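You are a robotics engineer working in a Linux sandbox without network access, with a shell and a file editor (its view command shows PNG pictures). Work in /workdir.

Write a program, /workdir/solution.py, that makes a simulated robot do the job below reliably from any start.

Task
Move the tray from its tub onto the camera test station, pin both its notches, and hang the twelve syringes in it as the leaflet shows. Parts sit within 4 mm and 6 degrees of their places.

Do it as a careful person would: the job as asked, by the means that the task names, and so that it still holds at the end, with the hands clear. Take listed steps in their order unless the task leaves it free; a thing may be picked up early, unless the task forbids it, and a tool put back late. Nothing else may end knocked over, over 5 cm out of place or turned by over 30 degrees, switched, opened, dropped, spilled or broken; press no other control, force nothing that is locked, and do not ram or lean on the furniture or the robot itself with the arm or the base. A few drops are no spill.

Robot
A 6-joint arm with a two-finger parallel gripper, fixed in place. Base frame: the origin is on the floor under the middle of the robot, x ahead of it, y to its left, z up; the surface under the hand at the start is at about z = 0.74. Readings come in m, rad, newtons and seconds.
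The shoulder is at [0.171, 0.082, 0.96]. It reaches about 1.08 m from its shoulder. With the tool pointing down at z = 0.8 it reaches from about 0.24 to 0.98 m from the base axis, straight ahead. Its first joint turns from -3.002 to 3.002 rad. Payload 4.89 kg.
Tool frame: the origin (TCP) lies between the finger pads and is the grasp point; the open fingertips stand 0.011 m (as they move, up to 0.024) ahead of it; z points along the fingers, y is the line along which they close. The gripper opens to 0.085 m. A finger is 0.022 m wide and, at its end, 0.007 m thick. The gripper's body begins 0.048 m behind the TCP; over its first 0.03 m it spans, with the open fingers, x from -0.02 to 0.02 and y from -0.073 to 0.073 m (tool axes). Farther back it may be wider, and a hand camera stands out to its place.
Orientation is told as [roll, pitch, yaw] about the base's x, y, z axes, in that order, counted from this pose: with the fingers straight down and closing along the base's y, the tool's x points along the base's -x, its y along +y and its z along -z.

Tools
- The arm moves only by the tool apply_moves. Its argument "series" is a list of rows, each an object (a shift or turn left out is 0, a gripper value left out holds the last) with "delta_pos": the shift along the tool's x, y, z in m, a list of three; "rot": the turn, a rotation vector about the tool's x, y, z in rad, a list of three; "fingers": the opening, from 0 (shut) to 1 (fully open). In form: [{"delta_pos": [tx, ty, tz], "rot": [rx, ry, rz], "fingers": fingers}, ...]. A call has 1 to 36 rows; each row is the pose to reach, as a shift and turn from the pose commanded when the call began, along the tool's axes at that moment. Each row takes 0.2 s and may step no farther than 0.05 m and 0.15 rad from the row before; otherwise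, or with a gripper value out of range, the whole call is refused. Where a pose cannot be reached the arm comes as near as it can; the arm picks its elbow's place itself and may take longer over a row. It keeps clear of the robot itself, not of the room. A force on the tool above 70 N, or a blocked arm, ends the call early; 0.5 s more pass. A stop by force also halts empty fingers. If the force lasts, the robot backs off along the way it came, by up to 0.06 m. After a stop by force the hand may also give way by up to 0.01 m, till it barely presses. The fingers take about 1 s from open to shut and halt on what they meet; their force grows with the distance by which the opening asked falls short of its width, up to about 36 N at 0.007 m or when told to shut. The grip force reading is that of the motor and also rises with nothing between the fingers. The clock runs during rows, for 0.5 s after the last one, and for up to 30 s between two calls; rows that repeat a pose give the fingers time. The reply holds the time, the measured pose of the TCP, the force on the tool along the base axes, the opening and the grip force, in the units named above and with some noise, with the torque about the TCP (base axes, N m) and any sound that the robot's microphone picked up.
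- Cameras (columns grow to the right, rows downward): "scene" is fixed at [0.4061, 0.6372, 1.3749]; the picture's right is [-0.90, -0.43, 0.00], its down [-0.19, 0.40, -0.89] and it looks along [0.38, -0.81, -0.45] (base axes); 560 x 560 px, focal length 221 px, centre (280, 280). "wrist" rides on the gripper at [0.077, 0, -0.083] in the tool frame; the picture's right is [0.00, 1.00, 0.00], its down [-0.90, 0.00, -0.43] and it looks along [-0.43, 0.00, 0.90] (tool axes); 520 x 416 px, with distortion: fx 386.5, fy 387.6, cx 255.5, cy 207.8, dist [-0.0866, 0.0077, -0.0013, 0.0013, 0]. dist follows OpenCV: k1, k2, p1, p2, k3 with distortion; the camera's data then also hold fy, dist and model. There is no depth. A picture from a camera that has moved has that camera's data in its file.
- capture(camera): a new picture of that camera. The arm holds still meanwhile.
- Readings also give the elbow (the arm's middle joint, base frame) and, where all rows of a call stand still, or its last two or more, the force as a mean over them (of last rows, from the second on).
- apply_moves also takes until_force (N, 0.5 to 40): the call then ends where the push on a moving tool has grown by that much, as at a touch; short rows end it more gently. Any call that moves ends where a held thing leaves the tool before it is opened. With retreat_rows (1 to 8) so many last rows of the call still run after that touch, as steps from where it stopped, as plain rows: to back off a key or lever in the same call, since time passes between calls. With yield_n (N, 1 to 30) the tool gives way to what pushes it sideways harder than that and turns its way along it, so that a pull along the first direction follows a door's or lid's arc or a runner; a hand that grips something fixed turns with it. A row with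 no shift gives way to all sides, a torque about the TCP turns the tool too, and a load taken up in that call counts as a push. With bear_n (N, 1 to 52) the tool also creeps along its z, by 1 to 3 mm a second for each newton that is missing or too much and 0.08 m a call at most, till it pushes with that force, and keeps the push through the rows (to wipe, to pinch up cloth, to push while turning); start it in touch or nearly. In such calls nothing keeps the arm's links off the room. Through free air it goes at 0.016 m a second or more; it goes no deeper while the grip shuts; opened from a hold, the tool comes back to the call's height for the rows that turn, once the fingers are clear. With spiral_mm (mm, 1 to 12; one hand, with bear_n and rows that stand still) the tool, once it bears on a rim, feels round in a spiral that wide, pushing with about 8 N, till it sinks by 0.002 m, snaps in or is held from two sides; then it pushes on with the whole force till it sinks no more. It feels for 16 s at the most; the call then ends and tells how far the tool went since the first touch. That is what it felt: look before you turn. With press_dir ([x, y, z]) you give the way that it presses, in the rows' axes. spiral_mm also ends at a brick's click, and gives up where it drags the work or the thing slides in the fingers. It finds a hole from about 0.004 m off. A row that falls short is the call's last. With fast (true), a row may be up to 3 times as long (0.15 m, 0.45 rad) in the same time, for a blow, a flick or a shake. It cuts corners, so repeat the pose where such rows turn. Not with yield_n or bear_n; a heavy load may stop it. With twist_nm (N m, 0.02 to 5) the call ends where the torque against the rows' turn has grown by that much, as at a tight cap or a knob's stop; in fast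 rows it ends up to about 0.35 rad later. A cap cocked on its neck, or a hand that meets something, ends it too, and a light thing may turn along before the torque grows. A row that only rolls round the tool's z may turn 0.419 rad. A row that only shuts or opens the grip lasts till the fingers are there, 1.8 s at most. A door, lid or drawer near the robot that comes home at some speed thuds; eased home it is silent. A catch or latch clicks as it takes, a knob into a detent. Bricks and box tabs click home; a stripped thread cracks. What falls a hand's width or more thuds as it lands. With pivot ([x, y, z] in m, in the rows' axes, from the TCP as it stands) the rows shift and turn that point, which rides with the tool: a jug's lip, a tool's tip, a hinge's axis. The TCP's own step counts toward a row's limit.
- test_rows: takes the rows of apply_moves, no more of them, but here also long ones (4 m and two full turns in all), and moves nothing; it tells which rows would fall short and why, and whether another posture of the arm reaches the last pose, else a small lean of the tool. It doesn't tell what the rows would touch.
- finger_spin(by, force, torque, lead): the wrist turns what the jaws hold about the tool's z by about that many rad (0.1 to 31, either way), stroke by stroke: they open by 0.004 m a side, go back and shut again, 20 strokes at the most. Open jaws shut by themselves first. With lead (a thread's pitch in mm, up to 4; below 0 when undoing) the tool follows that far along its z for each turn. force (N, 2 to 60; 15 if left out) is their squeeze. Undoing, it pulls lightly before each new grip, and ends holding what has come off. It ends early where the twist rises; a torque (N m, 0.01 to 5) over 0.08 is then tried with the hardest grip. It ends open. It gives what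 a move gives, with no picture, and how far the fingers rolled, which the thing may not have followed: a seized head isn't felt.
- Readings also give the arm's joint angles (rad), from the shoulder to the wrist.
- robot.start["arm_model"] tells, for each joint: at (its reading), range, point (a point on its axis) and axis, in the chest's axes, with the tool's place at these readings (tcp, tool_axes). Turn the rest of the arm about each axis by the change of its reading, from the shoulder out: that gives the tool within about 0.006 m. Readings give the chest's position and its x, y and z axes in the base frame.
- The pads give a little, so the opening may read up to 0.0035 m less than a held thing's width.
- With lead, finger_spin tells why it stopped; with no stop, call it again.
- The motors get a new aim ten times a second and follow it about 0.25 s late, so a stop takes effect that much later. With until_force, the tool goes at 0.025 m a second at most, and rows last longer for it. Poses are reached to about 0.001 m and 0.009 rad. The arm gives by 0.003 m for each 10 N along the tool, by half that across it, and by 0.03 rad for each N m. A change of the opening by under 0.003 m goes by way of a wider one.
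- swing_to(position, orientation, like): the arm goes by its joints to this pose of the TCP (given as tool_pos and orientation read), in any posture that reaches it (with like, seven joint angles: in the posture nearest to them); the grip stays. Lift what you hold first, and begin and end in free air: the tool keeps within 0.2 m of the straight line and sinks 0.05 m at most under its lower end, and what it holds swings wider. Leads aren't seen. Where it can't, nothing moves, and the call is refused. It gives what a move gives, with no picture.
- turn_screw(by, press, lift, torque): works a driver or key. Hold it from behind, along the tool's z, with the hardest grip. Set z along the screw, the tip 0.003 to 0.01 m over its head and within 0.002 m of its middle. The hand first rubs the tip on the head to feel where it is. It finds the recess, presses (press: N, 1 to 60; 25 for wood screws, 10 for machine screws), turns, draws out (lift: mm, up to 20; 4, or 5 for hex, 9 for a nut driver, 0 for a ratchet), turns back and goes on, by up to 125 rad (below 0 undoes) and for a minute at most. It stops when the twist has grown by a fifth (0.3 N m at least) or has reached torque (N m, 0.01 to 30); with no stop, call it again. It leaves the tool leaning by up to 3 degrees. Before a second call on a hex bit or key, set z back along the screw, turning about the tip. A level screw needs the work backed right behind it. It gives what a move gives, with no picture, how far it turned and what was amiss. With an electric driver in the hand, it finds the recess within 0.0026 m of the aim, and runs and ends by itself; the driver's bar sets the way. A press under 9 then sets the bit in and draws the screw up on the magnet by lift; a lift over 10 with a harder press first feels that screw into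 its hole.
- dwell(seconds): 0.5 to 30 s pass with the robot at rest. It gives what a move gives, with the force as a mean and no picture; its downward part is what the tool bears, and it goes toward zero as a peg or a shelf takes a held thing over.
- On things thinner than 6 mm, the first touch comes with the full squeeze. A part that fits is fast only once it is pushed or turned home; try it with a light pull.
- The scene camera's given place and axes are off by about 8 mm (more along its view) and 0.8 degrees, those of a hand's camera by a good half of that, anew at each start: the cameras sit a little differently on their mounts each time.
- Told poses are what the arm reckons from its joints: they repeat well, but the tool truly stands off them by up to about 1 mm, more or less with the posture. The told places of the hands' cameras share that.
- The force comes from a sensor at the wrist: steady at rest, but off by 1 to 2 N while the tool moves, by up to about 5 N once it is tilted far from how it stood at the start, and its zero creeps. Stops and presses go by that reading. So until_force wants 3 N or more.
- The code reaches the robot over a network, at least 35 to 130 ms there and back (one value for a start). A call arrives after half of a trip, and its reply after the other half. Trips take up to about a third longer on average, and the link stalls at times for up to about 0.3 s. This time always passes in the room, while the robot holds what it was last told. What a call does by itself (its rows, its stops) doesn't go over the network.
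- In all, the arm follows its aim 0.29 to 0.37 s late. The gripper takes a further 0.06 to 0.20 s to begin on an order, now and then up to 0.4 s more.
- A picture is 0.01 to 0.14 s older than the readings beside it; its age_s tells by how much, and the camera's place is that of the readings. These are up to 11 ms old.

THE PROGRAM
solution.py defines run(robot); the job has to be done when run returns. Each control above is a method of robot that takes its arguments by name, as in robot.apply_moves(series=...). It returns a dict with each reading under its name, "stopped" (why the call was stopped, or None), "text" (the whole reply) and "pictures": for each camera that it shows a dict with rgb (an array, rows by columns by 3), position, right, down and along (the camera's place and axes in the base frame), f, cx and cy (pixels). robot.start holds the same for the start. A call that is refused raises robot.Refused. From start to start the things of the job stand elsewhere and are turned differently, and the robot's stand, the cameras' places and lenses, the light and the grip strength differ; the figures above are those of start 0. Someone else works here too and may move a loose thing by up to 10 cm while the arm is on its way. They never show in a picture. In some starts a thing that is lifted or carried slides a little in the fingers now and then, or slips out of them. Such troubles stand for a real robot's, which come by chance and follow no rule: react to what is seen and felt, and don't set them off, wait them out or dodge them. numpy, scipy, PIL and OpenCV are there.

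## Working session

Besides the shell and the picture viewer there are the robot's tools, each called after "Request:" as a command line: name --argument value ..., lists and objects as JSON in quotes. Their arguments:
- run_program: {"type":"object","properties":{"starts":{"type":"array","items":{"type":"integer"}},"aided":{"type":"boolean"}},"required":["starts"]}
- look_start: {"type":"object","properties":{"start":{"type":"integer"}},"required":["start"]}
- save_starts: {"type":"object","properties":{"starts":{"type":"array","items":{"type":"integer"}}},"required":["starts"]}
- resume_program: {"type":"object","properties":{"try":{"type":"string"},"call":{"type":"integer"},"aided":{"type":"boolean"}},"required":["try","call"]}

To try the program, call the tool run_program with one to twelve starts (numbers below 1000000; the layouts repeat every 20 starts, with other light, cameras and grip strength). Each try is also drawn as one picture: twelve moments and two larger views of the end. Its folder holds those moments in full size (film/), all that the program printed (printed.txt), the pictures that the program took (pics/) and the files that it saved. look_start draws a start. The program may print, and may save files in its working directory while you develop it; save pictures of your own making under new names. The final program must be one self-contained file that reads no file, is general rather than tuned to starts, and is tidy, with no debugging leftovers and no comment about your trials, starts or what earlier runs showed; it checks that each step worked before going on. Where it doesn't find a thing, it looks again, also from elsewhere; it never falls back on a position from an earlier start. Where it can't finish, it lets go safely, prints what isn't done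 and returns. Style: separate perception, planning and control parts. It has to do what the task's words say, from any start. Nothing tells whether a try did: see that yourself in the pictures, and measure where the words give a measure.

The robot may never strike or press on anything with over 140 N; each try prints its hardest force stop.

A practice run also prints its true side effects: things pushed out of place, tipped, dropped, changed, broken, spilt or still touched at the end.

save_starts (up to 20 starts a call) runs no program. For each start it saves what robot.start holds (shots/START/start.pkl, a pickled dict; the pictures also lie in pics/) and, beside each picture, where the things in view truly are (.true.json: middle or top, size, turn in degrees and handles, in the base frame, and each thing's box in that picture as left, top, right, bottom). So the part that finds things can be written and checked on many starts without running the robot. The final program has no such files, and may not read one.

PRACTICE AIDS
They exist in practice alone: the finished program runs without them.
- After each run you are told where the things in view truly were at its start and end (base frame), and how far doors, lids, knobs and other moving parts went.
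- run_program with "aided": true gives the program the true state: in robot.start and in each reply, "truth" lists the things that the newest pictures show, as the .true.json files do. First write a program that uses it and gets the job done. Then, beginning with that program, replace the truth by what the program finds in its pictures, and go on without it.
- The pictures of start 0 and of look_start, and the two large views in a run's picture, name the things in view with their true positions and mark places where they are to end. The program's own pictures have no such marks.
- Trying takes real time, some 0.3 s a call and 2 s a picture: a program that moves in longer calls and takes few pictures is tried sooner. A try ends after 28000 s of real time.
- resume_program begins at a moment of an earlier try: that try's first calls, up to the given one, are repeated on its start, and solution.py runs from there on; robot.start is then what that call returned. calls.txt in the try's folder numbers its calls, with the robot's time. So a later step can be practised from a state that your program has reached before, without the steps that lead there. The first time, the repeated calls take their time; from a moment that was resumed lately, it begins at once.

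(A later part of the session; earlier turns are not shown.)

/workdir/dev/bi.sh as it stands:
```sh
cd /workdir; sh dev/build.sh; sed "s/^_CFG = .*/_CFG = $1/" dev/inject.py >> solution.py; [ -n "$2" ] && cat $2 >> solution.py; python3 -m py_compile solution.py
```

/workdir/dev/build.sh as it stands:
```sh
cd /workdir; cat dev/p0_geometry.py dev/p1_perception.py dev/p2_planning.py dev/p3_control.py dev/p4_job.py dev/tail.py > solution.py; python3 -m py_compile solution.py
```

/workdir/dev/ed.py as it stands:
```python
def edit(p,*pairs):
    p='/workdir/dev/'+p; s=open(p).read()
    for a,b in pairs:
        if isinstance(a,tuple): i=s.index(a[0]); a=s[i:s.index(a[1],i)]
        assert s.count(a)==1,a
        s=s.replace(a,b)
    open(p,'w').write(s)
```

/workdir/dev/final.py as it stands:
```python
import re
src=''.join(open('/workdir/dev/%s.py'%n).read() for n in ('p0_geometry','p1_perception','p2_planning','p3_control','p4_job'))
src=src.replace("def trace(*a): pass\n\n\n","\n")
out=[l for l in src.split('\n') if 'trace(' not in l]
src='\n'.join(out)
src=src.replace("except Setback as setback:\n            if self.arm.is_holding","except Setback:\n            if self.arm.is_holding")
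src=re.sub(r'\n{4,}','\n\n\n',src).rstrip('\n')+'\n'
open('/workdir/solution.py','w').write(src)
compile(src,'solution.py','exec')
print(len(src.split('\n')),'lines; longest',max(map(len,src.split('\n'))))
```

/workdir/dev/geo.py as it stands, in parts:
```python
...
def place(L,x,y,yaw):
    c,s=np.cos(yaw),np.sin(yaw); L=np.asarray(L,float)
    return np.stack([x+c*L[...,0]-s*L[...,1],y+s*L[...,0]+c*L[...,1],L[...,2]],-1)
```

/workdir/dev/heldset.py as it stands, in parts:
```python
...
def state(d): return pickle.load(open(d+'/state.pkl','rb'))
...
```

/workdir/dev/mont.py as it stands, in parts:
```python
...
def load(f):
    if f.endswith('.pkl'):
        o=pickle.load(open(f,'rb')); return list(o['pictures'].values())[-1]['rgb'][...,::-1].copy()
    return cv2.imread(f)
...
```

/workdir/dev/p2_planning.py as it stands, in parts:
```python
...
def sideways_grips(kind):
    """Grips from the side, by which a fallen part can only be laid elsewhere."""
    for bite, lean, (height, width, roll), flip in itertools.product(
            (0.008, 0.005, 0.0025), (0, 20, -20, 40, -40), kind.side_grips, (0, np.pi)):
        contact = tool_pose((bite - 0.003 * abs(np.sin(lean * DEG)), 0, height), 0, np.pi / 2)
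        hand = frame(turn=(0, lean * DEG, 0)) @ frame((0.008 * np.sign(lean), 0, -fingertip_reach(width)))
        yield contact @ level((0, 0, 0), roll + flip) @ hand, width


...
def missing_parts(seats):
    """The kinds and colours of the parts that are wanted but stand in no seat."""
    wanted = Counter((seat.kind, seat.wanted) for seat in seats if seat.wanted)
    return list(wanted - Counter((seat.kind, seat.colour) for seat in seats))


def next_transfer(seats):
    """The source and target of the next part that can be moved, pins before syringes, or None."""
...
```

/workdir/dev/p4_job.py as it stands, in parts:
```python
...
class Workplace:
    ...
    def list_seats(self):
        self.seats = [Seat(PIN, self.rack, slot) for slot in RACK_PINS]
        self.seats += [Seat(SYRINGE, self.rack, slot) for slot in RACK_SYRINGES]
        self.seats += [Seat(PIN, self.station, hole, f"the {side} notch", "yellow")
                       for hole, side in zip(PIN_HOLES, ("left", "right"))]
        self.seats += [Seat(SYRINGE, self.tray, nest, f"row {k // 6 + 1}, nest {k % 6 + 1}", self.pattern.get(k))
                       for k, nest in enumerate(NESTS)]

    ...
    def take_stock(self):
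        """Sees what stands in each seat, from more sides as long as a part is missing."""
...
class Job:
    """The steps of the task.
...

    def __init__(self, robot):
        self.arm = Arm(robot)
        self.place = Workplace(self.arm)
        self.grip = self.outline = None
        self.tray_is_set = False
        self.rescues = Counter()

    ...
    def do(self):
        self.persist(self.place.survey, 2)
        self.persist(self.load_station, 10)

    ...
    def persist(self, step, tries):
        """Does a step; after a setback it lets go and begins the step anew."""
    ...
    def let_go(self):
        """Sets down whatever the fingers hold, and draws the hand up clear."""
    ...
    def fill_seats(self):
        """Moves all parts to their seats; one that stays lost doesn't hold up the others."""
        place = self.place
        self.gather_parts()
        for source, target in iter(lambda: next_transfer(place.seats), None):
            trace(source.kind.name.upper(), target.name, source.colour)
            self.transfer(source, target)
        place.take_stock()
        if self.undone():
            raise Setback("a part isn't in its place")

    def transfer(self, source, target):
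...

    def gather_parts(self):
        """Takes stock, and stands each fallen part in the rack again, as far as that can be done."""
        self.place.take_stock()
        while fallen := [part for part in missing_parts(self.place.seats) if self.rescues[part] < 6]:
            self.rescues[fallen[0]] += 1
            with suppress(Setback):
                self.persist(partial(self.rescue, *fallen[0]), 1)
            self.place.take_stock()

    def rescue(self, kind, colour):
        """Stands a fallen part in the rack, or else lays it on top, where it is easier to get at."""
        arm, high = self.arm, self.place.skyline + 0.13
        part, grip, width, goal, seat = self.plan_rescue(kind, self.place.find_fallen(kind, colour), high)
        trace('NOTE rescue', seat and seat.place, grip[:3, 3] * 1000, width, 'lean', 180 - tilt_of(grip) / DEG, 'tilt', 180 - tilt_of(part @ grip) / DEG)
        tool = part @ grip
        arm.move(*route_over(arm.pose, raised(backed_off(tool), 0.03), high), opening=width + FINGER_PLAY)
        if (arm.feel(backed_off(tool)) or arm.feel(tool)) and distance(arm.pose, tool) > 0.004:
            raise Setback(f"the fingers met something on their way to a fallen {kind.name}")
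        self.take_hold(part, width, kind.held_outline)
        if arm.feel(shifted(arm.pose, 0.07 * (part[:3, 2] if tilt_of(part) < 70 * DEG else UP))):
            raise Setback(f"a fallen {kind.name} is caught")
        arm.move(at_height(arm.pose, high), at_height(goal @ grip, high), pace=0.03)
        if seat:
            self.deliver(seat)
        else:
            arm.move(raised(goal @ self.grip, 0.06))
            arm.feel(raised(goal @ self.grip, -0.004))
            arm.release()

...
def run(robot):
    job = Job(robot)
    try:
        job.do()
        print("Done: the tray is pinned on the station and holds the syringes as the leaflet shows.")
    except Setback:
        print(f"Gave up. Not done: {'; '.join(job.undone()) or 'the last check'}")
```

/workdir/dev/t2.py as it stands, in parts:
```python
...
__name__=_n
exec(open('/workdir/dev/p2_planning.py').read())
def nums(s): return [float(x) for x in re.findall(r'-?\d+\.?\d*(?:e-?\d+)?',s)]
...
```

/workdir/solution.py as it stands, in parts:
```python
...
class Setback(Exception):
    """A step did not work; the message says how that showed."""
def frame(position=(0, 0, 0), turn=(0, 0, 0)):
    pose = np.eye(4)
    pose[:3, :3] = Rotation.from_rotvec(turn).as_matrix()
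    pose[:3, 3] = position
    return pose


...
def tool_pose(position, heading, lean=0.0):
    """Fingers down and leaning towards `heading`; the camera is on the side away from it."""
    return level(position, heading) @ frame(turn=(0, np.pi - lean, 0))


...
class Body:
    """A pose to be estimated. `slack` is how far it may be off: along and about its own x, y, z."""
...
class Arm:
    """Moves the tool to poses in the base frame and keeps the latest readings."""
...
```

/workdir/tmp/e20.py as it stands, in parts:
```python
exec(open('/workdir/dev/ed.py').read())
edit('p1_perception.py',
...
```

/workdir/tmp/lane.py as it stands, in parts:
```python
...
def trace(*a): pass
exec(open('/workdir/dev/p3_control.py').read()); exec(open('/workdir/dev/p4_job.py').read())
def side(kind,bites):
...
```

```bash
cd /workdir; python3 - <<'EOF'
exec(open('/workdir/dev/ed.py').read())
edit('p2_planning.py', ('(0.008, 0.005, 0.0025), (0, 20','(0.008, 0.005, 0.0025, 0.001), (0, 20'))
edit('p4_job.py',
 ('''        if self.undone():
            raise Setback("a part isn't in its place")
''','''        if next_transfer(place.seats) or self.fallen_parts():
            raise Setback("a part isn't in its place")
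'''),
 (('    def gather_parts(self):','    def rescue(self'),'''    def fallen_parts(self):
        """The missing parts that haven't been given up."""
        return [part for part in missing_parts(self.place.seats) if self.rescues[part] < self.MOST_RESCUES]

    def gather_parts(self):
        """Takes stock, and stands each fallen part in the rack again, as far as that can be done."""
        self.place.take_stock()
        while fallen := self.fallen_parts():
            self.rescues[fallen[0]] += 1
            with suppress(Setback):
                self.persist(partial(self.rescue, *fallen[0]), 1)
            self.place.take_stock()

'''),
 ('''    def __init__(self, robot):
        self.arm = Arm(robot)
''','''    MOST_RESCUES = 5       # attempts for each kind and colour of part

    def __init__(self, robot):
        self.arm = Arm(robot)
'''),
 ('''        job.do()
        print("Done: the tray is pinned on the station and holds the syringes as the leaflet shows.")
    except Setback:
        print(f"Gave up. Not done: {'; '.join(job.undone()) or 'the last check'}")
''','''        job.do()
        undone = job.undone()
    except Setback:
        undone = job.undone() or ["the last check"]
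    if undone:
        print(f"Gave up. Not done: {'; '.join(undone)}")
    else:
        print("Done: the tray is pinned on the station and holds the syringes as the leaflet shows.")
'''))
EOF
cat > dev/x_resume.py <<'EOF'
# resume from a saved state
_src = '__RUN__'; _sn = _src.split('start')[-1]
_st = pickle.load(open('/workdir/runs/%s/state.pkl' % _src, 'rb')); _s0 = pickle.load(open('/workdir/shots/%s/start.pkl' % (int(_sn) % 20), 'rb'))
_R = Reach
def Reach(start, tool):
    return _R(_s0, frame(_s0['tool_pos'], Rotation.from_euler('xyz', _s0['orientation']).as_rotvec()) @ tool_pose((0, 0, 0), 0))
def _do(job):
    p = job.place; p.bench = _st['bench']; p.rack = Body(_st['rack'], rack_outline); p.station = Body(_st['station'], station_outline)
    p.tray.pose = _st['tray']; p.tub = Body(_st['tub']); p.pattern = _st['pattern']; job.arm.mount.pose = _st['mount']; p.list_seats(); job.tray_is_set = True
    job.let_go(); job.persist(job.fill_seats, 3)
Job.do = _do
EOF
cat > dev/br.sh <<'EOF'
cd /workdir; sh dev/bi.sh "dict(each=0, most=0, stop='$2')"; sed "s/__RUN__/$1/" dev/x_resume.py >> solution.py
EOF
sh dev/br.sh 022_start13 syringe; for s in 13 17; do grep -A12 "NOTE injected" runs/022_start$s/log.txt | cut -c1-110 | grep -v TRUTH | head -9; grep -n "dwell" runs/022_start$s/calls.txt | cut -c1-100; done; ls shots | tr '\n' ' '
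```

```text
NOTE injected drop pin yellow 9 flat
   #65 apply_moves t 108.7 [ 0.7993 -0.17    0.9579] [ 0.001  0.    -0.792] F [-0.1, 0.1, -0.2] w 0.036 0.0 
   #66 dwell t 109.8 [ 0.7991 -0.1703  0.9582] [ 0.003  0.    -0.792] F [-1.3, 0.5, 0.1] w 0.036 0.0 
   #67 apply_moves t 111.2 [ 0.7991 -0.1703  0.9582] [ 0.003  0.    -0.792] F [-0.7, 0.6, 0.4] w 0.0 31.7 
SETBACK in delivery the held thing left the tool (injected)
SETBACK the held thing left the tool (injected)
   #68 apply_moves t 112.3 [ 0.7991 -0.1703  0.9582] [ 0.003  0.    -0.792] F [-0.6, 0.8, 0.6] w 0.0 31.8 
   #70 apply_moves t 116.9 [ 0.7192 -0.2401  1.0141] [0.    0.005 0.255] F [-0.5, 0.0, -0.6] w 0.085 0.1 
   #71 capture
66:66 109.8 s dwell
NOTE injected drop pin yellow 11 flat
   #65 apply_moves t 109.5 [ 0.6917 -0.1505  0.9576] [ 0.002  0.    -0.789] F [0.5, 0.0, 0.2] w 0.037 0.0 
   #66 dwell t 110.6 [ 0.6915 -0.1508  0.9576] [ 0.004  0.    -0.789] F [0.1, -0.2, -0.2] w 0.037 0.0 
   #67 apply_moves t 112.1 [ 0.6915 -0.1508  0.9576] [ 0.004  0.    -0.789] F [0.3, -0.1, -0.1] w 0.0 21.1 
SETBACK in delivery the held thing left the tool (injected)
SETBACK the held thing left the tool (injected)
   #68 apply_moves t 113.2 [ 0.6915 -0.1508  0.9576] [ 0.004  0.    -0.789] F [0.1, -0.2, 0.0] w 0.0 20.8 
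   #70 apply_moves t 117.8 [ 0.5786 -0.24    1.0134] [-0.001  0.003  0.259] F [0.1, 0.0, 0.1] w 0.085 0.0 
   #71 capture
66:66 110.6 s dwell
0 1 10 11 12 13 14 15 16 17 18 19 2 3 4 5 6 7 8 9 
```

Request:
resume_program --try "022_start13" --call 68 --aided true

```text
start 13: the program crashed; ended at 112 s after 0 calls; force stops 0; side effects: none; picture: runs/023_start13/film.png
truly, at the start (base frame, m): wide-bore test tray middle [1.021, 0.01, 0.826], turned -144.0 degrees; locating pin middle [0.513, -0.322, 0.841], turned 45.0 degrees; locating pin middle [0.47, -0.364, 0.841], turned 45.0 degrees; red test syringe middle [0.682, -0.463, 0.815], turned 45.0 degrees; red test syringe middle [0.643, -0.424, 0.815], turned 45.0 degrees; red test syringe middle [0.605, -0.385, 0.815], turned 45.0 degrees; red test syringe middle [0.566, -0.346, 0.815], turned 45.0 degrees; blue test syringe middle [0.647, -0.499, 0.815], turned 45.0 degrees; blue test syringe middle [0.608, -0.46, 0.815], turned 45.0 degrees; blue test syringe middle [0.569, -0.421, 0.815], turned 45.0 degrees; blue test syringe middle [0.53, -0.382, 0.815], turned 45.0 degrees; green test syringe middle [0.612, -0.534, 0.815], turned 45.0 degrees; green test syringe middle [0.573, -0.495, 0.815], turned 45.0 degrees; green test syringe middle [0.534, -0.456, 0.815], turned 45.0 degrees; green test syringe middle [0.495, -0.417, 0.815], turned 45.0 degrees
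truly, at the end (base frame, m): wide-bore test tray middle [0.76, -0.229, 0.845], turned -135.0 degrees; locating pin middle [0.739, -0.184, 0.841], turned -53.0 degrees; locating pin middle [0.47, -0.364, 0.841], turned 45.0 degrees; red test syringe middle [0.682, -0.463, 0.815], turned 45.0 degrees; red test syringe middle [0.643, -0.424, 0.815], turned 45.0 degrees; red test syringe middle [0.605, -0.385, 0.815], turned 45.0 degrees; red test syringe middle [0.566, -0.346, 0.815], turned 45.0 degrees; blue test syringe middle [0.647, -0.499, 0.815], turned 45.0 degrees; blue test syringe middle [0.608, -0.46, 0.815], turned 45.0 degrees; blue test syringe middle [0.569, -0.421, 0.815], turned 45.0 degrees; blue test syringe middle [0.53, -0.382, 0.815], turned 45.0 degrees; green test syringe middle [0.612, -0.534, 0.815], turned 45.0 degrees; green test syringe middle [0.573, -0.495, 0.815], turned 45.0 degrees; green test syringe middle [0.534, -0.456, 0.815], turned 45.0 degrees; green test syringe middle [0.495, -0.417, 0.815], turned 45.0 degrees; test tray tub middle [1.021, 0.01, 0.788], turned -144.0 degrees
Traceback (most recent call last):
  File "solution.py", line 1532, in run
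    try: _run2(robot)
         ~~~~~^^^^^^^
  File "solution.py", line 1480, in run
    _run(_Spy(robot))
    ~~~~^^^^^^^^^^^^^
  File "solution.py", line 1437, in run
    job.do()
    ~~~~~~^^
  File "solution.py", line 1543, in _do
    job.let_go(); job.persist(job.fill_seats, 3)
    ~~~~~~~~~~^^
  File "solution.py", line 1236, in let_go
    arm.move(at_height(arm.pose, max(arm.pose[2, 3], self.place.skyline + 0.05)), pace=0.02)
    ~~~~~~~~^^^^^^^^^^^^^^^^^^^^^^^^^^^^^^^^^^^^^^^^^^^^^^^^^^^^^^^^^^^^^^^^^^^^^^^^^^^^^^^^
  File "solution.py", line 935, in move
    stopped = self._send(rows, **options)
  File "solution.py", line 1507, in _send
    if _state['rng'] is None: _state['rng'] = random.Random(int(self.robot.start['pictures']['wrist']['rgb'].sum()) + _CFG.get('seed', 0))
                                                                ~~~~~~~~~~~~~~~~~~~~~~~~~~~~^^^^^^^^^
KeyError: 'wrist'
```

```bash
cd /workdir; d=$(ls -d runs/* | tail -1); echo $d; grep -E "NOTE|SETBACK|^fallen|^stock|Trace" $d/log.txt | cut -c1-170; sh dev/br.sh 022_start17 syringe
```

```text
runs/023_start13
```

Request:
resume_program --try "022_start17" --call 68 --aided true

```text
start 17: the program crashed; ended at 113 s after 0 calls; force stops 0; side effects: none; picture: runs/024_start17/film.png
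truly, at the start (base frame, m): wide-bore test tray middle [0.907, -0.054, 0.826], turned -153.0 degrees; locating pin middle [0.371, -0.322, 0.841], turned 45.0 degrees; locating pin middle [0.329, -0.364, 0.841], turned 45.0 degrees; red test syringe middle [0.541, -0.463, 0.815], turned 45.0 degrees; red test syringe middle [0.502, -0.424, 0.815], turned 45.0 degrees; red test syringe middle [0.463, -0.385, 0.815], turned 45.0 degrees; red test syringe middle [0.424, -0.346, 0.815], turned 45.0 degrees; blue test syringe middle [0.506, -0.499, 0.815], turned 45.0 degrees; blue test syringe middle [0.467, -0.46, 0.815], turned 45.0 degrees; blue test syringe middle [0.428, -0.421, 0.815], turned 45.0 degrees; blue test syringe middle [0.389, -0.382, 0.815], turned 45.0 degrees; green test syringe middle [0.47, -0.534, 0.815], turned 45.0 degrees; green test syringe middle [0.431, -0.495, 0.815], turned 45.0 degrees; green test syringe middle [0.392, -0.456, 0.815], turned 45.0 degrees; green test syringe middle [0.354, -0.417, 0.815], turned 45.0 degrees
truly, at the end (base frame, m): wide-bore test tray middle [0.618, -0.231, 0.845], turned -135.0 degrees; locating pin middle [0.579, -0.206, 0.841], turned -20.0 degrees; locating pin middle [0.329, -0.364, 0.841], turned 45.0 degrees; red test syringe middle [0.541, -0.463, 0.815], turned 45.0 degrees; red test syringe middle [0.502, -0.424, 0.815], turned 45.0 degrees; red test syringe middle [0.463, -0.385, 0.815], turned 45.0 degrees; red test syringe middle [0.424, -0.346, 0.815], turned 45.0 degrees; blue test syringe middle [0.506, -0.499, 0.815], turned 45.0 degrees; blue test syringe middle [0.467, -0.46, 0.815], turned 45.0 degrees; blue test syringe middle [0.428, -0.421, 0.815], turned 45.0 degrees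; blue test syringe middle [0.389, -0.382, 0.815], turned 45.0 degrees; green test syringe middle [0.47, -0.534, 0.815], turned 45.0 degrees; green test syringe middle [0.431, -0.495, 0.815], turned 45.0 degrees; green test syringe middle [0.392, -0.456, 0.815], turned 45.0 degrees; green test syringe middle [0.354, -0.417, 0.815], turned 45.0 degrees; test tray tub middle [0.907, -0.054, 0.788], turned -153.0 degrees
Traceback (most recent call last):
  File "solution.py", line 1532, in run
    try: _run2(robot)
         ~~~~~^^^^^^^
  File "solution.py", line 1480, in run
    _run(_Spy(robot))
    ~~~~^^^^^^^^^^^^^
  File "solution.py", line 1437, in run
    job.do()
    ~~~~~~^^
  File "solution.py", line 1543, in _do
    job.let_go(); job.persist(job.fill_seats, 3)
    ~~~~~~~~~~^^
  File "solution.py", line 1236, in let_go
    arm.move(at_height(arm.pose, max(arm.pose[2, 3], self.place.skyline + 0.05)), pace=0.02)
    ~~~~~~~~^^^^^^^^^^^^^^^^^^^^^^^^^^^^^^^^^^^^^^^^^^^^^^^^^^^^^^^^^^^^^^^^^^^^^^^^^^^^^^^^
  File "solution.py", line 935, in move
    stopped = self._send(rows, **options)
  File "solution.py", line 1507, in _send
    if _state['rng'] is None: _state['rng'] = random.Random(int(self.robot.start['pictures']['wrist']['rgb'].sum()) + _CFG.get('seed', 0))
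                                                                ~~~~~~~~~~~~~~~~~~~~~~~~~~~~^^^^^^^^^
KeyError: 'wrist'
```

```bash
cd /workdir; d=$(ls -d runs/* | tail -1); echo $d; grep -E "NOTE|SETBACK|^fallen|^stock|Trace" $d/log.txt | cut -c1-170
```

```text
runs/024_start17
```

```bash
cd /workdir; echo "_state['rng'] = random.Random(1)" >> dev/x_resume.py; sh dev/br.sh 022_start13 syringe
```

```text
(no output)
```

Request:
resume_program --try "022_start13" --call 68 --aided true

```text
start 13: the program ran to its end; ended at 450 s after 203 calls; force stops 0; side effects: none; picture: runs/025_start13/film.png
truly, at the start (base frame, m): wide-bore test tray middle [1.021, 0.01, 0.826], turned -144.0 degrees; locating pin middle [0.513, -0.322, 0.841], turned 45.0 degrees; locating pin middle [0.47, -0.364, 0.841], turned 45.0 degrees; red test syringe middle [0.682, -0.463, 0.815], turned 45.0 degrees; red test syringe middle [0.643, -0.424, 0.815], turned 45.0 degrees; red test syringe middle [0.605, -0.385, 0.815], turned 45.0 degrees; red test syringe middle [0.566, -0.346, 0.815], turned 45.0 degrees; blue test syringe middle [0.647, -0.499, 0.815], turned 45.0 degrees; blue test syringe middle [0.608, -0.46, 0.815], turned 45.0 degrees; blue test syringe middle [0.569, -0.421, 0.815], turned 45.0 degrees; blue test syringe middle [0.53, -0.382, 0.815], turned 45.0 degrees; green test syringe middle [0.612, -0.534, 0.815], turned 45.0 degrees; green test syringe middle [0.573, -0.495, 0.815], turned 45.0 degrees; green test syringe middle [0.534, -0.456, 0.815], turned 45.0 degrees; green test syringe middle [0.495, -0.417, 0.815], turned 45.0 degrees
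truly, at the end (base frame, m): wide-bore test tray middle [0.761, -0.228, 0.845], turned -135.0 degrees; locating pin middle [0.845, -0.144, 0.834], turned -104.0 degrees; locating pin middle [0.674, -0.315, 0.834], turned 45.0 degrees; red test syringe middle [0.682, -0.463, 0.815], turned 45.0 degrees; red test syringe middle [0.643, -0.424, 0.815], turned 45.0 degrees; red test syringe middle [0.605, -0.385, 0.815], turned 45.0 degrees; red test syringe middle [0.566, -0.346, 0.815], turned 45.0 degrees; blue test syringe middle [0.647, -0.499, 0.815], turned 45.0 degrees; blue test syringe middle [0.608, -0.46, 0.815], turned 45.0 degrees; blue test syringe middle [0.569, -0.421, 0.815], turned 45.0 degrees; blue test syringe middle [0.53, -0.382, 0.815], turned 45.0 degrees; green test syringe middle [0.612, -0.534, 0.815], turned 45.0 degrees; green test syringe middle [0.573, -0.495, 0.815], turned 45.0 degrees; green test syringe middle [0.534, -0.456, 0.815], turned 45.0 degrees; green test syringe middle [0.495, -0.417, 0.815], turned 45.0 degrees; leaflet middle [1.062, -0.414, 0.873], turned -134.0 degrees
Setback: the fingers didn't shut on the right thing
stopped as planned
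```

```bash
cd /workdir; d=$(ls -d runs/* | tail -1); echo $d; grep -E "NOTE|SETBACK|^fallen|^stock|Trace" $d/log.txt | cut -c1-170
```

```text
runs/025_start13
stock .yrrrrbbbbgggg..........................
stock .yrrrrbbbbgggg..........................
stock .yrrrrbbbbgggg..........................
stock .yrrrrbbbbgggg..........................
fallen 0.861 [ 0.7394 -0.1836  0.8416] [ 0.7578  0.6333 -0.157 ] [0.87 0.69 0.69 0.67 0.59]
NOTE rescue None [-24.2487   0.     -12.6971] 0.009 lean 70.0 tilt 29.055
SETBACK the fingers didn't shut on the right thing
stock .yrrrrbbbbgggg..........................
stock .yrrrrbbbbgggg..........................
stock .yrrrrbbbbgggg..........................
stock .yrrrrbbbbgggg..........................
fallen 0.911 [ 0.7406 -0.1822  0.8418] [ 0.8016  0.5952 -0.0561] [0.9  0.72 0.66 0.64 0.62]
NOTE rescue None [-17.6248   1.562    9.5   ] 0.058 lean 90.0 tilt 20.334
stock .yrrrrbbbbgggg..........................
stock .yrrrrbbbbgggg..........................
stock .yrrrrbbbbgggg..........................
stock .yrrrrbbbbgggg..........................
fallen 0.861 [ 0.5221 -0.3134  0.8437] [ 0.7085  0.6946 -0.1245] [0.66 0.66 0.65 0.62 0.61]
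NOTE rescue [-0.03 -0.11  0.  ] [-16.3391   0.      33.3741] 0.017 lean 50.0 tilt 47.16
NOTE spiral 0.004 [-2.891   0.2808  1.5695]
stock yyrrrrbbbbgggg..........................
```

```bash
cd /workdir; sh dev/br.sh 022_start17 syringe
```

```text
(no output)
```

Request:
resume_program --try "022_start17" --call 68 --aided true

```text
start 17: the program ran to its end; ended at 544 s after 280 calls; force stops 0; side effects: none; picture: runs/026_start17/film.png
truly, at the start (base frame, m): wide-bore test tray middle [0.907, -0.054, 0.826], turned -153.0 degrees; locating pin middle [0.371, -0.322, 0.841], turned 45.0 degrees; locating pin middle [0.329, -0.364, 0.841], turned 45.0 degrees; red test syringe middle [0.541, -0.463, 0.815], turned 45.0 degrees; red test syringe middle [0.502, -0.424, 0.815], turned 45.0 degrees; red test syringe middle [0.463, -0.385, 0.815], turned 45.0 degrees; red test syringe middle [0.424, -0.346, 0.815], turned 45.0 degrees; blue test syringe middle [0.506, -0.499, 0.815], turned 45.0 degrees; blue test syringe middle [0.467, -0.46, 0.815], turned 45.0 degrees; blue test syringe middle [0.428, -0.421, 0.815], turned 45.0 degrees; blue test syringe middle [0.389, -0.382, 0.815], turned 45.0 degrees; green test syringe middle [0.47, -0.534, 0.815], turned 45.0 degrees; green test syringe middle [0.431, -0.495, 0.815], turned 45.0 degrees; green test syringe middle [0.392, -0.456, 0.815], turned 45.0 degrees; green test syringe middle [0.354, -0.417, 0.815], turned 45.0 degrees
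truly, at the end (base frame, m): wide-bore test tray middle [0.618, -0.231, 0.845], turned -135.0 degrees; locating pin middle [0.446, -0.296, 0.751], turned 156.0 degrees; locating pin middle [0.704, -0.144, 0.834], turned 46.0 degrees; red test syringe middle [0.541, -0.463, 0.815], turned 45.0 degrees; red test syringe middle [0.502, -0.424, 0.815], turned 45.0 degrees; red test syringe middle [0.463, -0.385, 0.815], turned 45.0 degrees; red test syringe middle [0.424, -0.346, 0.815], turned 45.0 degrees; blue test syringe middle [0.506, -0.499, 0.815], turned 45.0 degrees; blue test syringe middle [0.467, -0.46, 0.815], turned 45.0 degrees; blue test syringe middle [0.428, -0.421, 0.815], turned 45.0 degrees; blue test syringe middle [0.389, -0.382, 0.815], turned 45.0 degrees; green test syringe middle [0.47, -0.534, 0.815], turned 45.0 degrees; green test syringe middle [0.431, -0.495, 0.815], turned 45.0 degrees; green test syringe middle [0.392, -0.456, 0.815], turned 45.0 degrees; green test syringe middle [0.354, -0.417, 0.815], turned 45.0 degrees
Setback: the fingers didn't shut on the right thing
Setback: stopped in row 12: the held thing left the tool; the commanded pose is now the measured one
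Setback: a fallen pin lies where the fingers can't get at it
Setback: a fallen pin lies where the fingers can't get at it
Setback: a fallen pin lies where the fingers can't get at it
Gave up. Not done: the yellow pin in the right notch; the red syringe in row 1, nest 1; the blue syringe in row 1, nest 3; the green syringe in row 1, nest 5; the green syringe in row 2, nest 2; the red syringe in row 2, nest 4; the blue syringe in row 2, nest 6; the blue syringe in row 3, nest 1; the green syringe in row 3, nest 3; the red syringe in row 3, nest 5; the red syringe in row 4, nest 2; the green syringe in row 4, nest 4; the blue syringe in row 4, nest 6
```

```bash
cd /workdir; d=$(ls -d runs/* | tail -1); echo $d; grep -E "NOTE|SETBACK|^fallen|Trace" $d/log.txt | cut -c1-170
```

```text
runs/026_start17
fallen 0.894 [ 0.5782 -0.205   0.8417] [-0.6051 -0.7754 -0.1805] [0.87 0.79 0.77 0.75 0.74]
NOTE rescue None [-24.2487   0.     -13.3029] 0.009 lean 110.0 tilt 9.654
SETBACK the fingers didn't shut on the right thing
fallen 0.867 [ 0.5772 -0.2066  0.842 ] [-0.5681 -0.8053 -0.1698] [0.73 0.73 0.72 0.72 0.68]
NOTE rescue None [-24.2487   0.     -12.6971] 0.009 lean 70.0 tilt 30.241
SETBACK stopped in row 12: the held thing left the tool; the commanded pose is now the measured one
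fallen 0.844 [ 0.4475 -0.2943  0.7528] [ 0.9443  0.2771 -0.1775] [0.87 0.8  0.79 0.77 0.71]
SETBACK a fallen pin lies where the fingers can't get at it
fallen 0.822 [ 0.4481 -0.2943  0.7513] [ 0.9464  0.2853 -0.1517] [0.83 0.82 0.81 0.71 0.7 ]
SETBACK a fallen pin lies where the fingers can't get at it
fallen 0.828 [ 0.4478 -0.2943  0.7519] [ 0.9448  0.2827 -0.1654] [0.83 0.83 0.82 0.67 0.67]
SETBACK a fallen pin lies where the fingers can't get at it
```

```bash
cd /workdir; ls runs | tail -4; sh dev/bi.sh "dict(syringe=0.2, pin=0, tray=0, each=1, most=1, lift=0.3, seed=7)"; tail -5 solution.py
```

```text
023_start13
024_start17
025_start13
026_start17
Job.transfer = _transfer
_run2 = run
def run(robot):
    try: _run2(robot)
    except _Stop: print('stopped as planned')
```

Request:
run_program --starts '[2,8,14,19]' --aided true

```text
start 2: the program ran to its end; ended at 665 s after 388 calls; force stops 0; side effects: none; picture: runs/027_start2/film.png
truly, at the start (base frame, m): wide-bore test tray middle [0.98, -0.095, 0.826], turned -135.0 degrees; locating pin middle [0.477, -0.357, 0.841], turned 45.0 degrees; locating pin middle [0.435, -0.4, 0.841], turned 45.0 degrees; red test syringe middle [0.647, -0.499, 0.815], turned 45.0 degrees; red test syringe middle [0.608, -0.46, 0.815], turned 45.0 degrees; red test syringe middle [0.569, -0.421, 0.815], turned 45.0 degrees; red test syringe middle [0.53, -0.382, 0.815], turned 45.0 degrees; blue test syringe middle [0.612, -0.534, 0.815], turned 45.0 degrees; blue test syringe middle [0.573, -0.495, 0.815], turned 45.0 degrees; blue test syringe middle [0.534, -0.456, 0.815], turned 45.0 degrees; blue test syringe middle [0.495, -0.417, 0.815], turned 45.0 degrees; green test syringe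 middle [0.576, -0.569, 0.815], turned 45.0 degrees; green test syringe middle [0.537, -0.53, 0.815], turned 45.0 degrees; green test syringe middle [0.499, -0.491, 0.815], turned 45.0 degrees; green test syringe middle [0.46, -0.453, 0.815], turned 45.0 degrees
truly, at the end (base frame, m): wide-bore test tray middle [0.726, -0.264, 0.845], turned -135.0 degrees; locating pin middle [0.81, -0.179, 0.834], turned 45.0 degrees; locating pin middle [0.639, -0.35, 0.834], turned 45.0 degrees; red test syringe middle [0.715, -0.18, 0.827], turned 45.0 degrees; red test syringe middle [0.672, -0.282, 0.827], turned 45.0 degrees; red test syringe middle [0.732, -0.294, 0.827], turned 45.0 degrees; red test syringe middle [0.834, -0.252, 0.827], turned -119.0 degrees; blue test syringe middle [0.618, -0.275, 0.827], turned 45.0 degrees; blue test syringe middle [0.768, -0.186, 0.827], turned 45.0 degrees; blue test syringe middle [0.684, -0.342, 0.827], turned 45.0 degrees; blue test syringe middle [0.786, -0.3, 0.827], turned 45.0 degrees; green test syringe middle [0.666, -0.228, 0.827], turned 45.0 degrees; green test syringe middle [0.72, -0.234, 0.827], turned 45.0 degrees; green test syringe middle [0.78, -0.246, 0.827], turned 45.0 degrees; green test syringe middle [0.738, -0.348, 0.827], turned 45.0 degrees; test tray tub middle [0.98, -0.095, 0.788], turned -135.0 degrees
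Setback: the held thing left the tool (injected)
Done: the tray is pinned on the station and holds the syringes as the leaflet shows.

start 8: the program ran to its end; ended at 1381 s after 889 calls; force stops 0; side effects: none; picture: runs/027_start8/film.png
truly, at the start (base frame, m): wide-bore test tray middle [0.909, 0.071, 0.826], turned -123.0 degrees; locating pin middle [0.407, -0.216, 0.841], turned 45.0 degrees; locating pin middle [0.364, -0.258, 0.841], turned 45.0 degrees; red test syringe middle [0.576, -0.357, 0.815], turned 45.0 degrees; red test syringe middle [0.537, -0.318, 0.815], turned 45.0 degrees; red test syringe middle [0.499, -0.279, 0.815], turned 45.0 degrees; red test syringe middle [0.46, -0.24, 0.815], turned 45.0 degrees; blue test syringe middle [0.502, -0.354, 0.815], turned 45.0 degrees; blue test syringe middle [0.463, -0.315, 0.815], turned 45.0 degrees; blue test syringe middle [0.424, -0.276, 0.815], turned 45.0 degrees; green test syringe middle [0.506, -0.428, 0.815], turned 45.0 degrees; green test syringe middle [0.467, -0.389, 0.815], turned 45.0 degrees; green test syringe middle [0.428, -0.35, 0.815], turned 45.0 degrees; green test syringe middle [0.389, -0.311, 0.815], turned 45.0 degrees
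truly, at the end (base frame, m): wide-bore test tray middle [0.654, -0.125, 0.845], turned -135.0 degrees; locating pin middle [0.739, -0.038, 0.834], turned 45.0 degrees; locating pin middle [0.568, -0.209, 0.834], turned 51.0 degrees; red test syringe middle [0.642, -0.042, 0.827], turned 45.0 degrees; red test syringe middle [0.599, -0.143, 0.827], turned 45.0 degrees; red test syringe middle [0.661, -0.156, 0.827], turned 47.0 degrees; red test syringe middle [0.763, -0.113, 0.827], turned 45.0 degrees; blue test syringe middle [0.546, -0.137, 0.827], turned 45.0 degrees; blue test syringe middle [0.696, -0.047, 0.827], turned 45.0 degrees; blue test syringe middle [0.612, -0.204, 0.827], turned 45.0 degrees; blue test syringe middle [0.714, -0.162, 0.827], turned 45.0 degrees; green test syringe middle [0.648, -0.095, 0.827], turned 45.0 degrees; green test syringe middle [0.709, -0.108, 0.827], turned 45.0 degrees; green test syringe middle [0.613, -0.289, 0.756], turned 6.0 degrees; green test syringe middle [0.666, -0.21, 0.827], turned 45.0 degrees; test tray tub middle [0.909, 0.071, 0.788], turned -123.0 degrees
Setback: the held thing left the tool (injected)
Setback: a green syringe is nowhere to be seen
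Setback: a green syringe is nowhere to be seen
Setback: a green syringe is nowhere to be seen
Setback: a green syringe is nowhere to be seen
Setback: a green syringe is nowhere to be seen
Gave up. Not done: the green syringe in row 4, nest 4

start 14: the program ran to its end; ended at 833 s after 495 calls; force stops 0; side effects: none; picture: runs/027_start14/film.png
truly, at the start (base frame, m): wide-bore test tray middle [1.057, 0.082, 0.826], turned -132.0 degrees; locating pin middle [0.548, -0.216, 0.841], turned 45.0 degrees; locating pin middle [0.506, -0.258, 0.841], turned 45.0 degrees; red test syringe middle [0.718, -0.357, 0.815], turned 45.0 degrees; red test syringe middle [0.679, -0.318, 0.815], turned 45.0 degrees; red test syringe middle [0.64, -0.279, 0.815], turned 45.0 degrees; red test syringe middle [0.601, -0.24, 0.815], turned 45.0 degrees; blue test syringe middle [0.682, -0.392, 0.815], turned 45.0 degrees; blue test syringe middle [0.643, -0.354, 0.815], turned 45.0 degrees; blue test syringe middle [0.605, -0.315, 0.815], turned 45.0 degrees; blue test syringe middle [0.566, -0.276, 0.815], turned 45.0 degrees; green test syringe middle [0.647, -0.428, 0.815], turned 45.0 degrees; green test syringe middle [0.608, -0.389, 0.815], turned 45.0 degrees; green test syringe middle [0.569, -0.35, 0.815], turned 45.0 degrees; green test syringe middle [0.53, -0.311, 0.815], turned 45.0 degrees
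truly, at the end (base frame, m): wide-bore test tray middle [0.795, -0.124, 0.845], turned -135.0 degrees; locating pin middle [0.881, -0.038, 0.834], turned 45.0 degrees; locating pin middle [0.71, -0.209, 0.834], turned 45.0 degrees; red test syringe middle [0.784, -0.04, 0.827], turned 45.0 degrees; red test syringe middle [0.742, -0.141, 0.827], turned 45.0 degrees; red test syringe middle [0.802, -0.154, 0.827], turned 45.0 degrees; red test syringe middle [0.904, -0.112, 0.827], turned 45.0 degrees; blue test syringe middle [0.687, -0.135, 0.827], turned 45.0 degrees; blue test syringe middle [0.838, -0.045, 0.827], turned 45.0 degrees; blue test syringe middle [0.753, -0.202, 0.827], turned 45.0 degrees; blue test syringe middle [0.855, -0.16, 0.827], turned 45.0 degrees; green test syringe middle [0.736, -0.087, 0.827], turned 57.0 degrees; green test syringe middle [0.789, -0.094, 0.827], turned 45.0 degrees; green test syringe middle [0.85, -0.106, 0.827], turned 45.0 degrees; green test syringe middle [0.807, -0.208, 0.827], turned 45.0 degrees; leaflet middle [1.087, -0.271, 0.873], turned -139.0 degrees
Setback: the held thing left the tool (injected)
Done: the tray is pinned on the station and holds the syringes as the leaflet shows.

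start 19: the program ran to its end; ended at 643 s after 388 calls; force stops 0; side effects: none; picture: runs/027_start19/film.png
truly, at the start (base frame, m): wide-bore test tray middle [0.939, 0.004, 0.826], turned -113.0 degrees; locating pin middle [0.407, -0.286, 0.841], turned 45.0 degrees; locating pin middle [0.364, -0.329, 0.841], turned 45.0 degrees; red test syringe middle [0.576, -0.428, 0.815], turned 45.0 degrees; red test syringe middle [0.537, -0.389, 0.815], turned 45.0 degrees; red test syringe middle [0.499, -0.35, 0.815], turned 45.0 degrees; red test syringe middle [0.46, -0.311, 0.815], turned 45.0 degrees; blue test syringe middle [0.541, -0.463, 0.815], turned 45.0 degrees; blue test syringe middle [0.502, -0.424, 0.815], turned 45.0 degrees; blue test syringe middle [0.463, -0.385, 0.815], turned 45.0 degrees; blue test syringe middle [0.424, -0.346, 0.815], turned 45.0 degrees; green test syringe middle [0.506, -0.499, 0.815], turned 45.0 degrees; green test syringe middle [0.467, -0.46, 0.815], turned 45.0 degrees; green test syringe middle [0.428, -0.421, 0.815], turned 45.0 degrees; green test syringe middle [0.389, -0.382, 0.815], turned 45.0 degrees
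truly, at the end (base frame, m): wide-bore test tray middle [0.652, -0.195, 0.845], turned -135.0 degrees; locating pin middle [0.739, -0.109, 0.834], turned 45.0 degrees; locating pin middle [0.569, -0.28, 0.834], turned 45.0 degrees; red test syringe middle [0.641, -0.111, 0.827], turned 45.0 degrees; red test syringe middle [0.598, -0.213, 0.827], turned 45.0 degrees; red test syringe middle [0.659, -0.225, 0.827], turned 45.0 degrees; red test syringe middle [0.761, -0.183, 0.827], turned -62.0 degrees; blue test syringe middle [0.544, -0.207, 0.827], turned 45.0 degrees; blue test syringe middle [0.695, -0.116, 0.827], turned 45.0 degrees; blue test syringe middle [0.61, -0.273, 0.827], turned 45.0 degrees; blue test syringe middle [0.712, -0.231, 0.827], turned 45.0 degrees; green test syringe middle [0.593, -0.159, 0.827], turned 45.0 degrees; green test syringe middle [0.646, -0.164, 0.827], turned 45.0 degrees; green test syringe middle [0.707, -0.177, 0.827], turned 45.0 degrees; green test syringe middle [0.664, -0.279, 0.827], turned 45.0 degrees; leaflet middle [0.855, -0.497, 0.873], turned -143.0 degrees
Setback: the held thing left the tool (injected)
Done: the tray is pinned on the station and holds the syringes as the leaflet shows.
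```

```bash
cd /workdir; for d in $(ls -d runs/* | tail -4); do echo == $d; grep -E "NOTE|SETBACK|^fallen|Trace" $d/log.txt | cut -c1-150; done
```

```text
== runs/027_start14
NOTE injected drop syringe green 3 lift
SETBACK in delivery the held thing left the tool (injected)
SETBACK the held thing left the tool (injected)
fallen 0.65 [ 0.5986 -0.4637  0.7517] [0.9207 0.3836 0.0721] [0.65 0.65 0.59 0.35 0.34]
fallen 0.658 [ 0.5988 -0.4635  0.752 ] [0.916  0.3885 0.1   ] [0.65 0.63 0.53 0.48 0.47]
fallen 0.748 [ 0.5989 -0.4638  0.752 ] [0.92   0.3838 0.0794] [0.76 0.75 0.74 0.74 0.72]
NOTE rescue None [-17.024   -0.     -30.2211] 0.015 lean 110.0 tilt 24.561
fallen 0.885 [ 0.4901 -0.2892  0.8419] [0.7042 0.6953 0.1436] [0.88 0.88 0.65 0.43 0.39]
NOTE rescue [-0.05  -0.055  0.   ] [-11.9704   0.      28.5771] 0.015 lean 40.0 tilt 41.77
== runs/027_start19
NOTE injected drop syringe red 3 lift
SETBACK in delivery the held thing left the tool (injected)
SETBACK the held thing left the tool (injected)
fallen 0.893 [ 0.483  -0.2799  0.8393] [ 0.6431  0.7658 -0.0023] [0.89 0.87 0.8  0.42 0.41]
NOTE rescue [-0.05  -0.055  0.   ] [-11.9704   0.      28.5771] 0.015 lean 40.0 tilt 50.188
== runs/027_start2
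NOTE injected drop syringe red 6 lift
SETBACK in delivery the held thing left the tool (injected)
SETBACK the held thing left the tool (injected)
fallen 0.932 [ 0.5543 -0.3549  0.8395] [ 0.5493  0.8328 -0.0696] [0.93 0.93 0.92 0.91 0.47]
NOTE rescue [-0.05  -0.055  0.   ] [-13.4034   0.      27.1441] 0.015 lean 50.0 tilt 43.99
== runs/027_start8
NOTE injected drop syringe green 3 flat
SETBACK in delivery the held thing left the tool (injected)
SETBACK the held thing left the tool (injected)
fallen 0.389 [ 0.6137 -0.2883  0.7545] [-0.0142  0.9909  0.1337] [0.34 0.33 0.31 0.31 0.31]
fallen 0.423 [ 0.6187 -0.3584  0.6778] [-0.0911  0.2211  0.971 ] [0.4  0.38 0.32 0.32 0.32]
fallen 0.457 [ 0.6135 -0.2893  0.7555] [-0.0215  0.9827  0.1842] [0.44 0.41 0.34 0.31 0.29]
SETBACK a green syringe is nowhere to be seen
fallen 0.385 [ 0.6077 -0.2952  0.7684] [-0.141   0.8857  0.4422] [0.38 0.34 0.32 0.28 0.28]
fallen 0.436 [ 0.6129 -0.2888  0.7576] [-0.0335  0.9769  0.211 ] [0.38 0.37 0.37 0.35 0.32]
fallen 0.432 [ 0.6142 -0.2892  0.754 ] [-0.0174  0.986   0.1661] [0.42 0.36 0.32 0.31 0.31]
SETBACK a green syringe is nowhere to be seen
fallen 0.389 [ 0.6139 -0.288   0.7536] [-0.011   0.9923  0.1235] [0.38 0.35 0.33 0.32 0.29]
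fallen 0.415 [ 0.6116 -0.2895  0.7613] [-0.0561  0.9591  0.2775] [0.38 0.35 0.33 0.32 0.32]
fallen 0.363 [ 0.6083 -0.2946  0.7668] [-0.1274  0.9009  0.415 ] [0.35 0.34 0.31 0.31 0.3 ]
SETBACK a green syringe is nowhere to be seen
fallen 0.385 [ 0.6146 -0.3565  0.7172] [-0.0338  0.4339  0.9003] [0.39 0.36 0.34 0.3  0.29]
fallen 0.355 [ 0.6136 -0.3596  0.7086] [0.0213 0.3928 0.9194] [0.33 0.33 0.32 0.32 0.32]
fallen 0.372 [ 0.6087 -0.2962  0.7658] [-0.1361  0.8887  0.4378] [0.35 0.33 0.32 0.32 0.3 ]
SETBACK a green syringe is nowhere to be seen
fallen 0.372 [ 0.6301 -0.269   0.7302] [-0.4973  0.0862  0.8633] [0.37 0.34 0.34 0.32 0.3 ]
fallen 0.393 [ 0.6104 -0.3496  0.6803] [0.0301 0.1103 0.9934] [0.38 0.37 0.32 0.32 0.32]
fallen 0.355 [ 0.6082 -0.2941  0.7669] [-0.1292  0.9017  0.4126] [0.36 0.32 0.32 0.29 0.29]
SETBACK a green syringe is nowhere to be seen
```

```bash
cd /workdir; mkdir -p dev/v4; cp dev/p[0-4]_*.py dev/v4/; python3 dev/final.py; cat > tmp/lint.py <<'EOF'
import ast,re,collections
src=open('/workdir/solution.py').read(); t=ast.parse(src)
used=collections.Counter()
for n in ast.walk(t):
    if isinstance(n,ast.Name) and isinstance(n.ctx,ast.Load): used[n.id]+=1
    if isinstance(n,ast.Attribute) and isinstance(n.ctx,ast.Load): used[n.attr]+=1
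for n in ast.walk(t):
    if isinstance(n,(ast.FunctionDef,ast.ClassDef)) and not used[n.name] and not n.name.startswith('__'): print('unused def',n.name)
    if isinstance(n,ast.Name) and isinstance(n.ctx,ast.Store) and not used[n.id] and n.id!='_': print('unused name',n.id,n.lineno)
    if isinstance(n,ast.Attribute) and isinstance(n.ctx,ast.Store) and not used[n.attr]: print('unused attr',n.attr,n.lineno)
    if isinstance(n,ast.alias) and not used[n.asname or n.name]: print('unused import',n.name)
    if isinstance(n,ast.FunctionDef):
        loads={m.id for m in ast.walk(n) if isinstance(m,ast.Name) and isinstance(m.ctx,ast.Load)}
        for m in ast.walk(n):
            if isinstance(m,ast.Name) and isinstance(m.ctx,ast.Store) and m.id not in loads and m.id!='_': print('unused local',n.name,m.id,m.lineno)
            if isinstance(m,ast.arg) and m.arg not in loads and m.arg not in('self','_eye'): print('unused arg',n.name,m.arg)
for i,l in enumerate(src.split('\n'),1):
    if len(l)>114: print(i,len(l),l.strip()[:70])
print(re.findall(r'\b(?:open\(|truth|pickle|trace|debug|TODO)\w*',src))
EOF
python3 tmp/lint.py
```

```text
1424 lines; longest 121
unused def run
567 118 for guess in search_poses(view, shape[::1 + len(shape) // 200], slides
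604 121 if 0.003 < depth[labels == label].max() / scale < 0.015 and stats[labe
1158 116 blocks = [(frame(self.bench * UP), (2, 2)), (self.rack.pose, (0.08, 0.
1201 117 return [f"the {seat.wanted} {seat.kind.name} in {seat.name}" for seat 
[]
```

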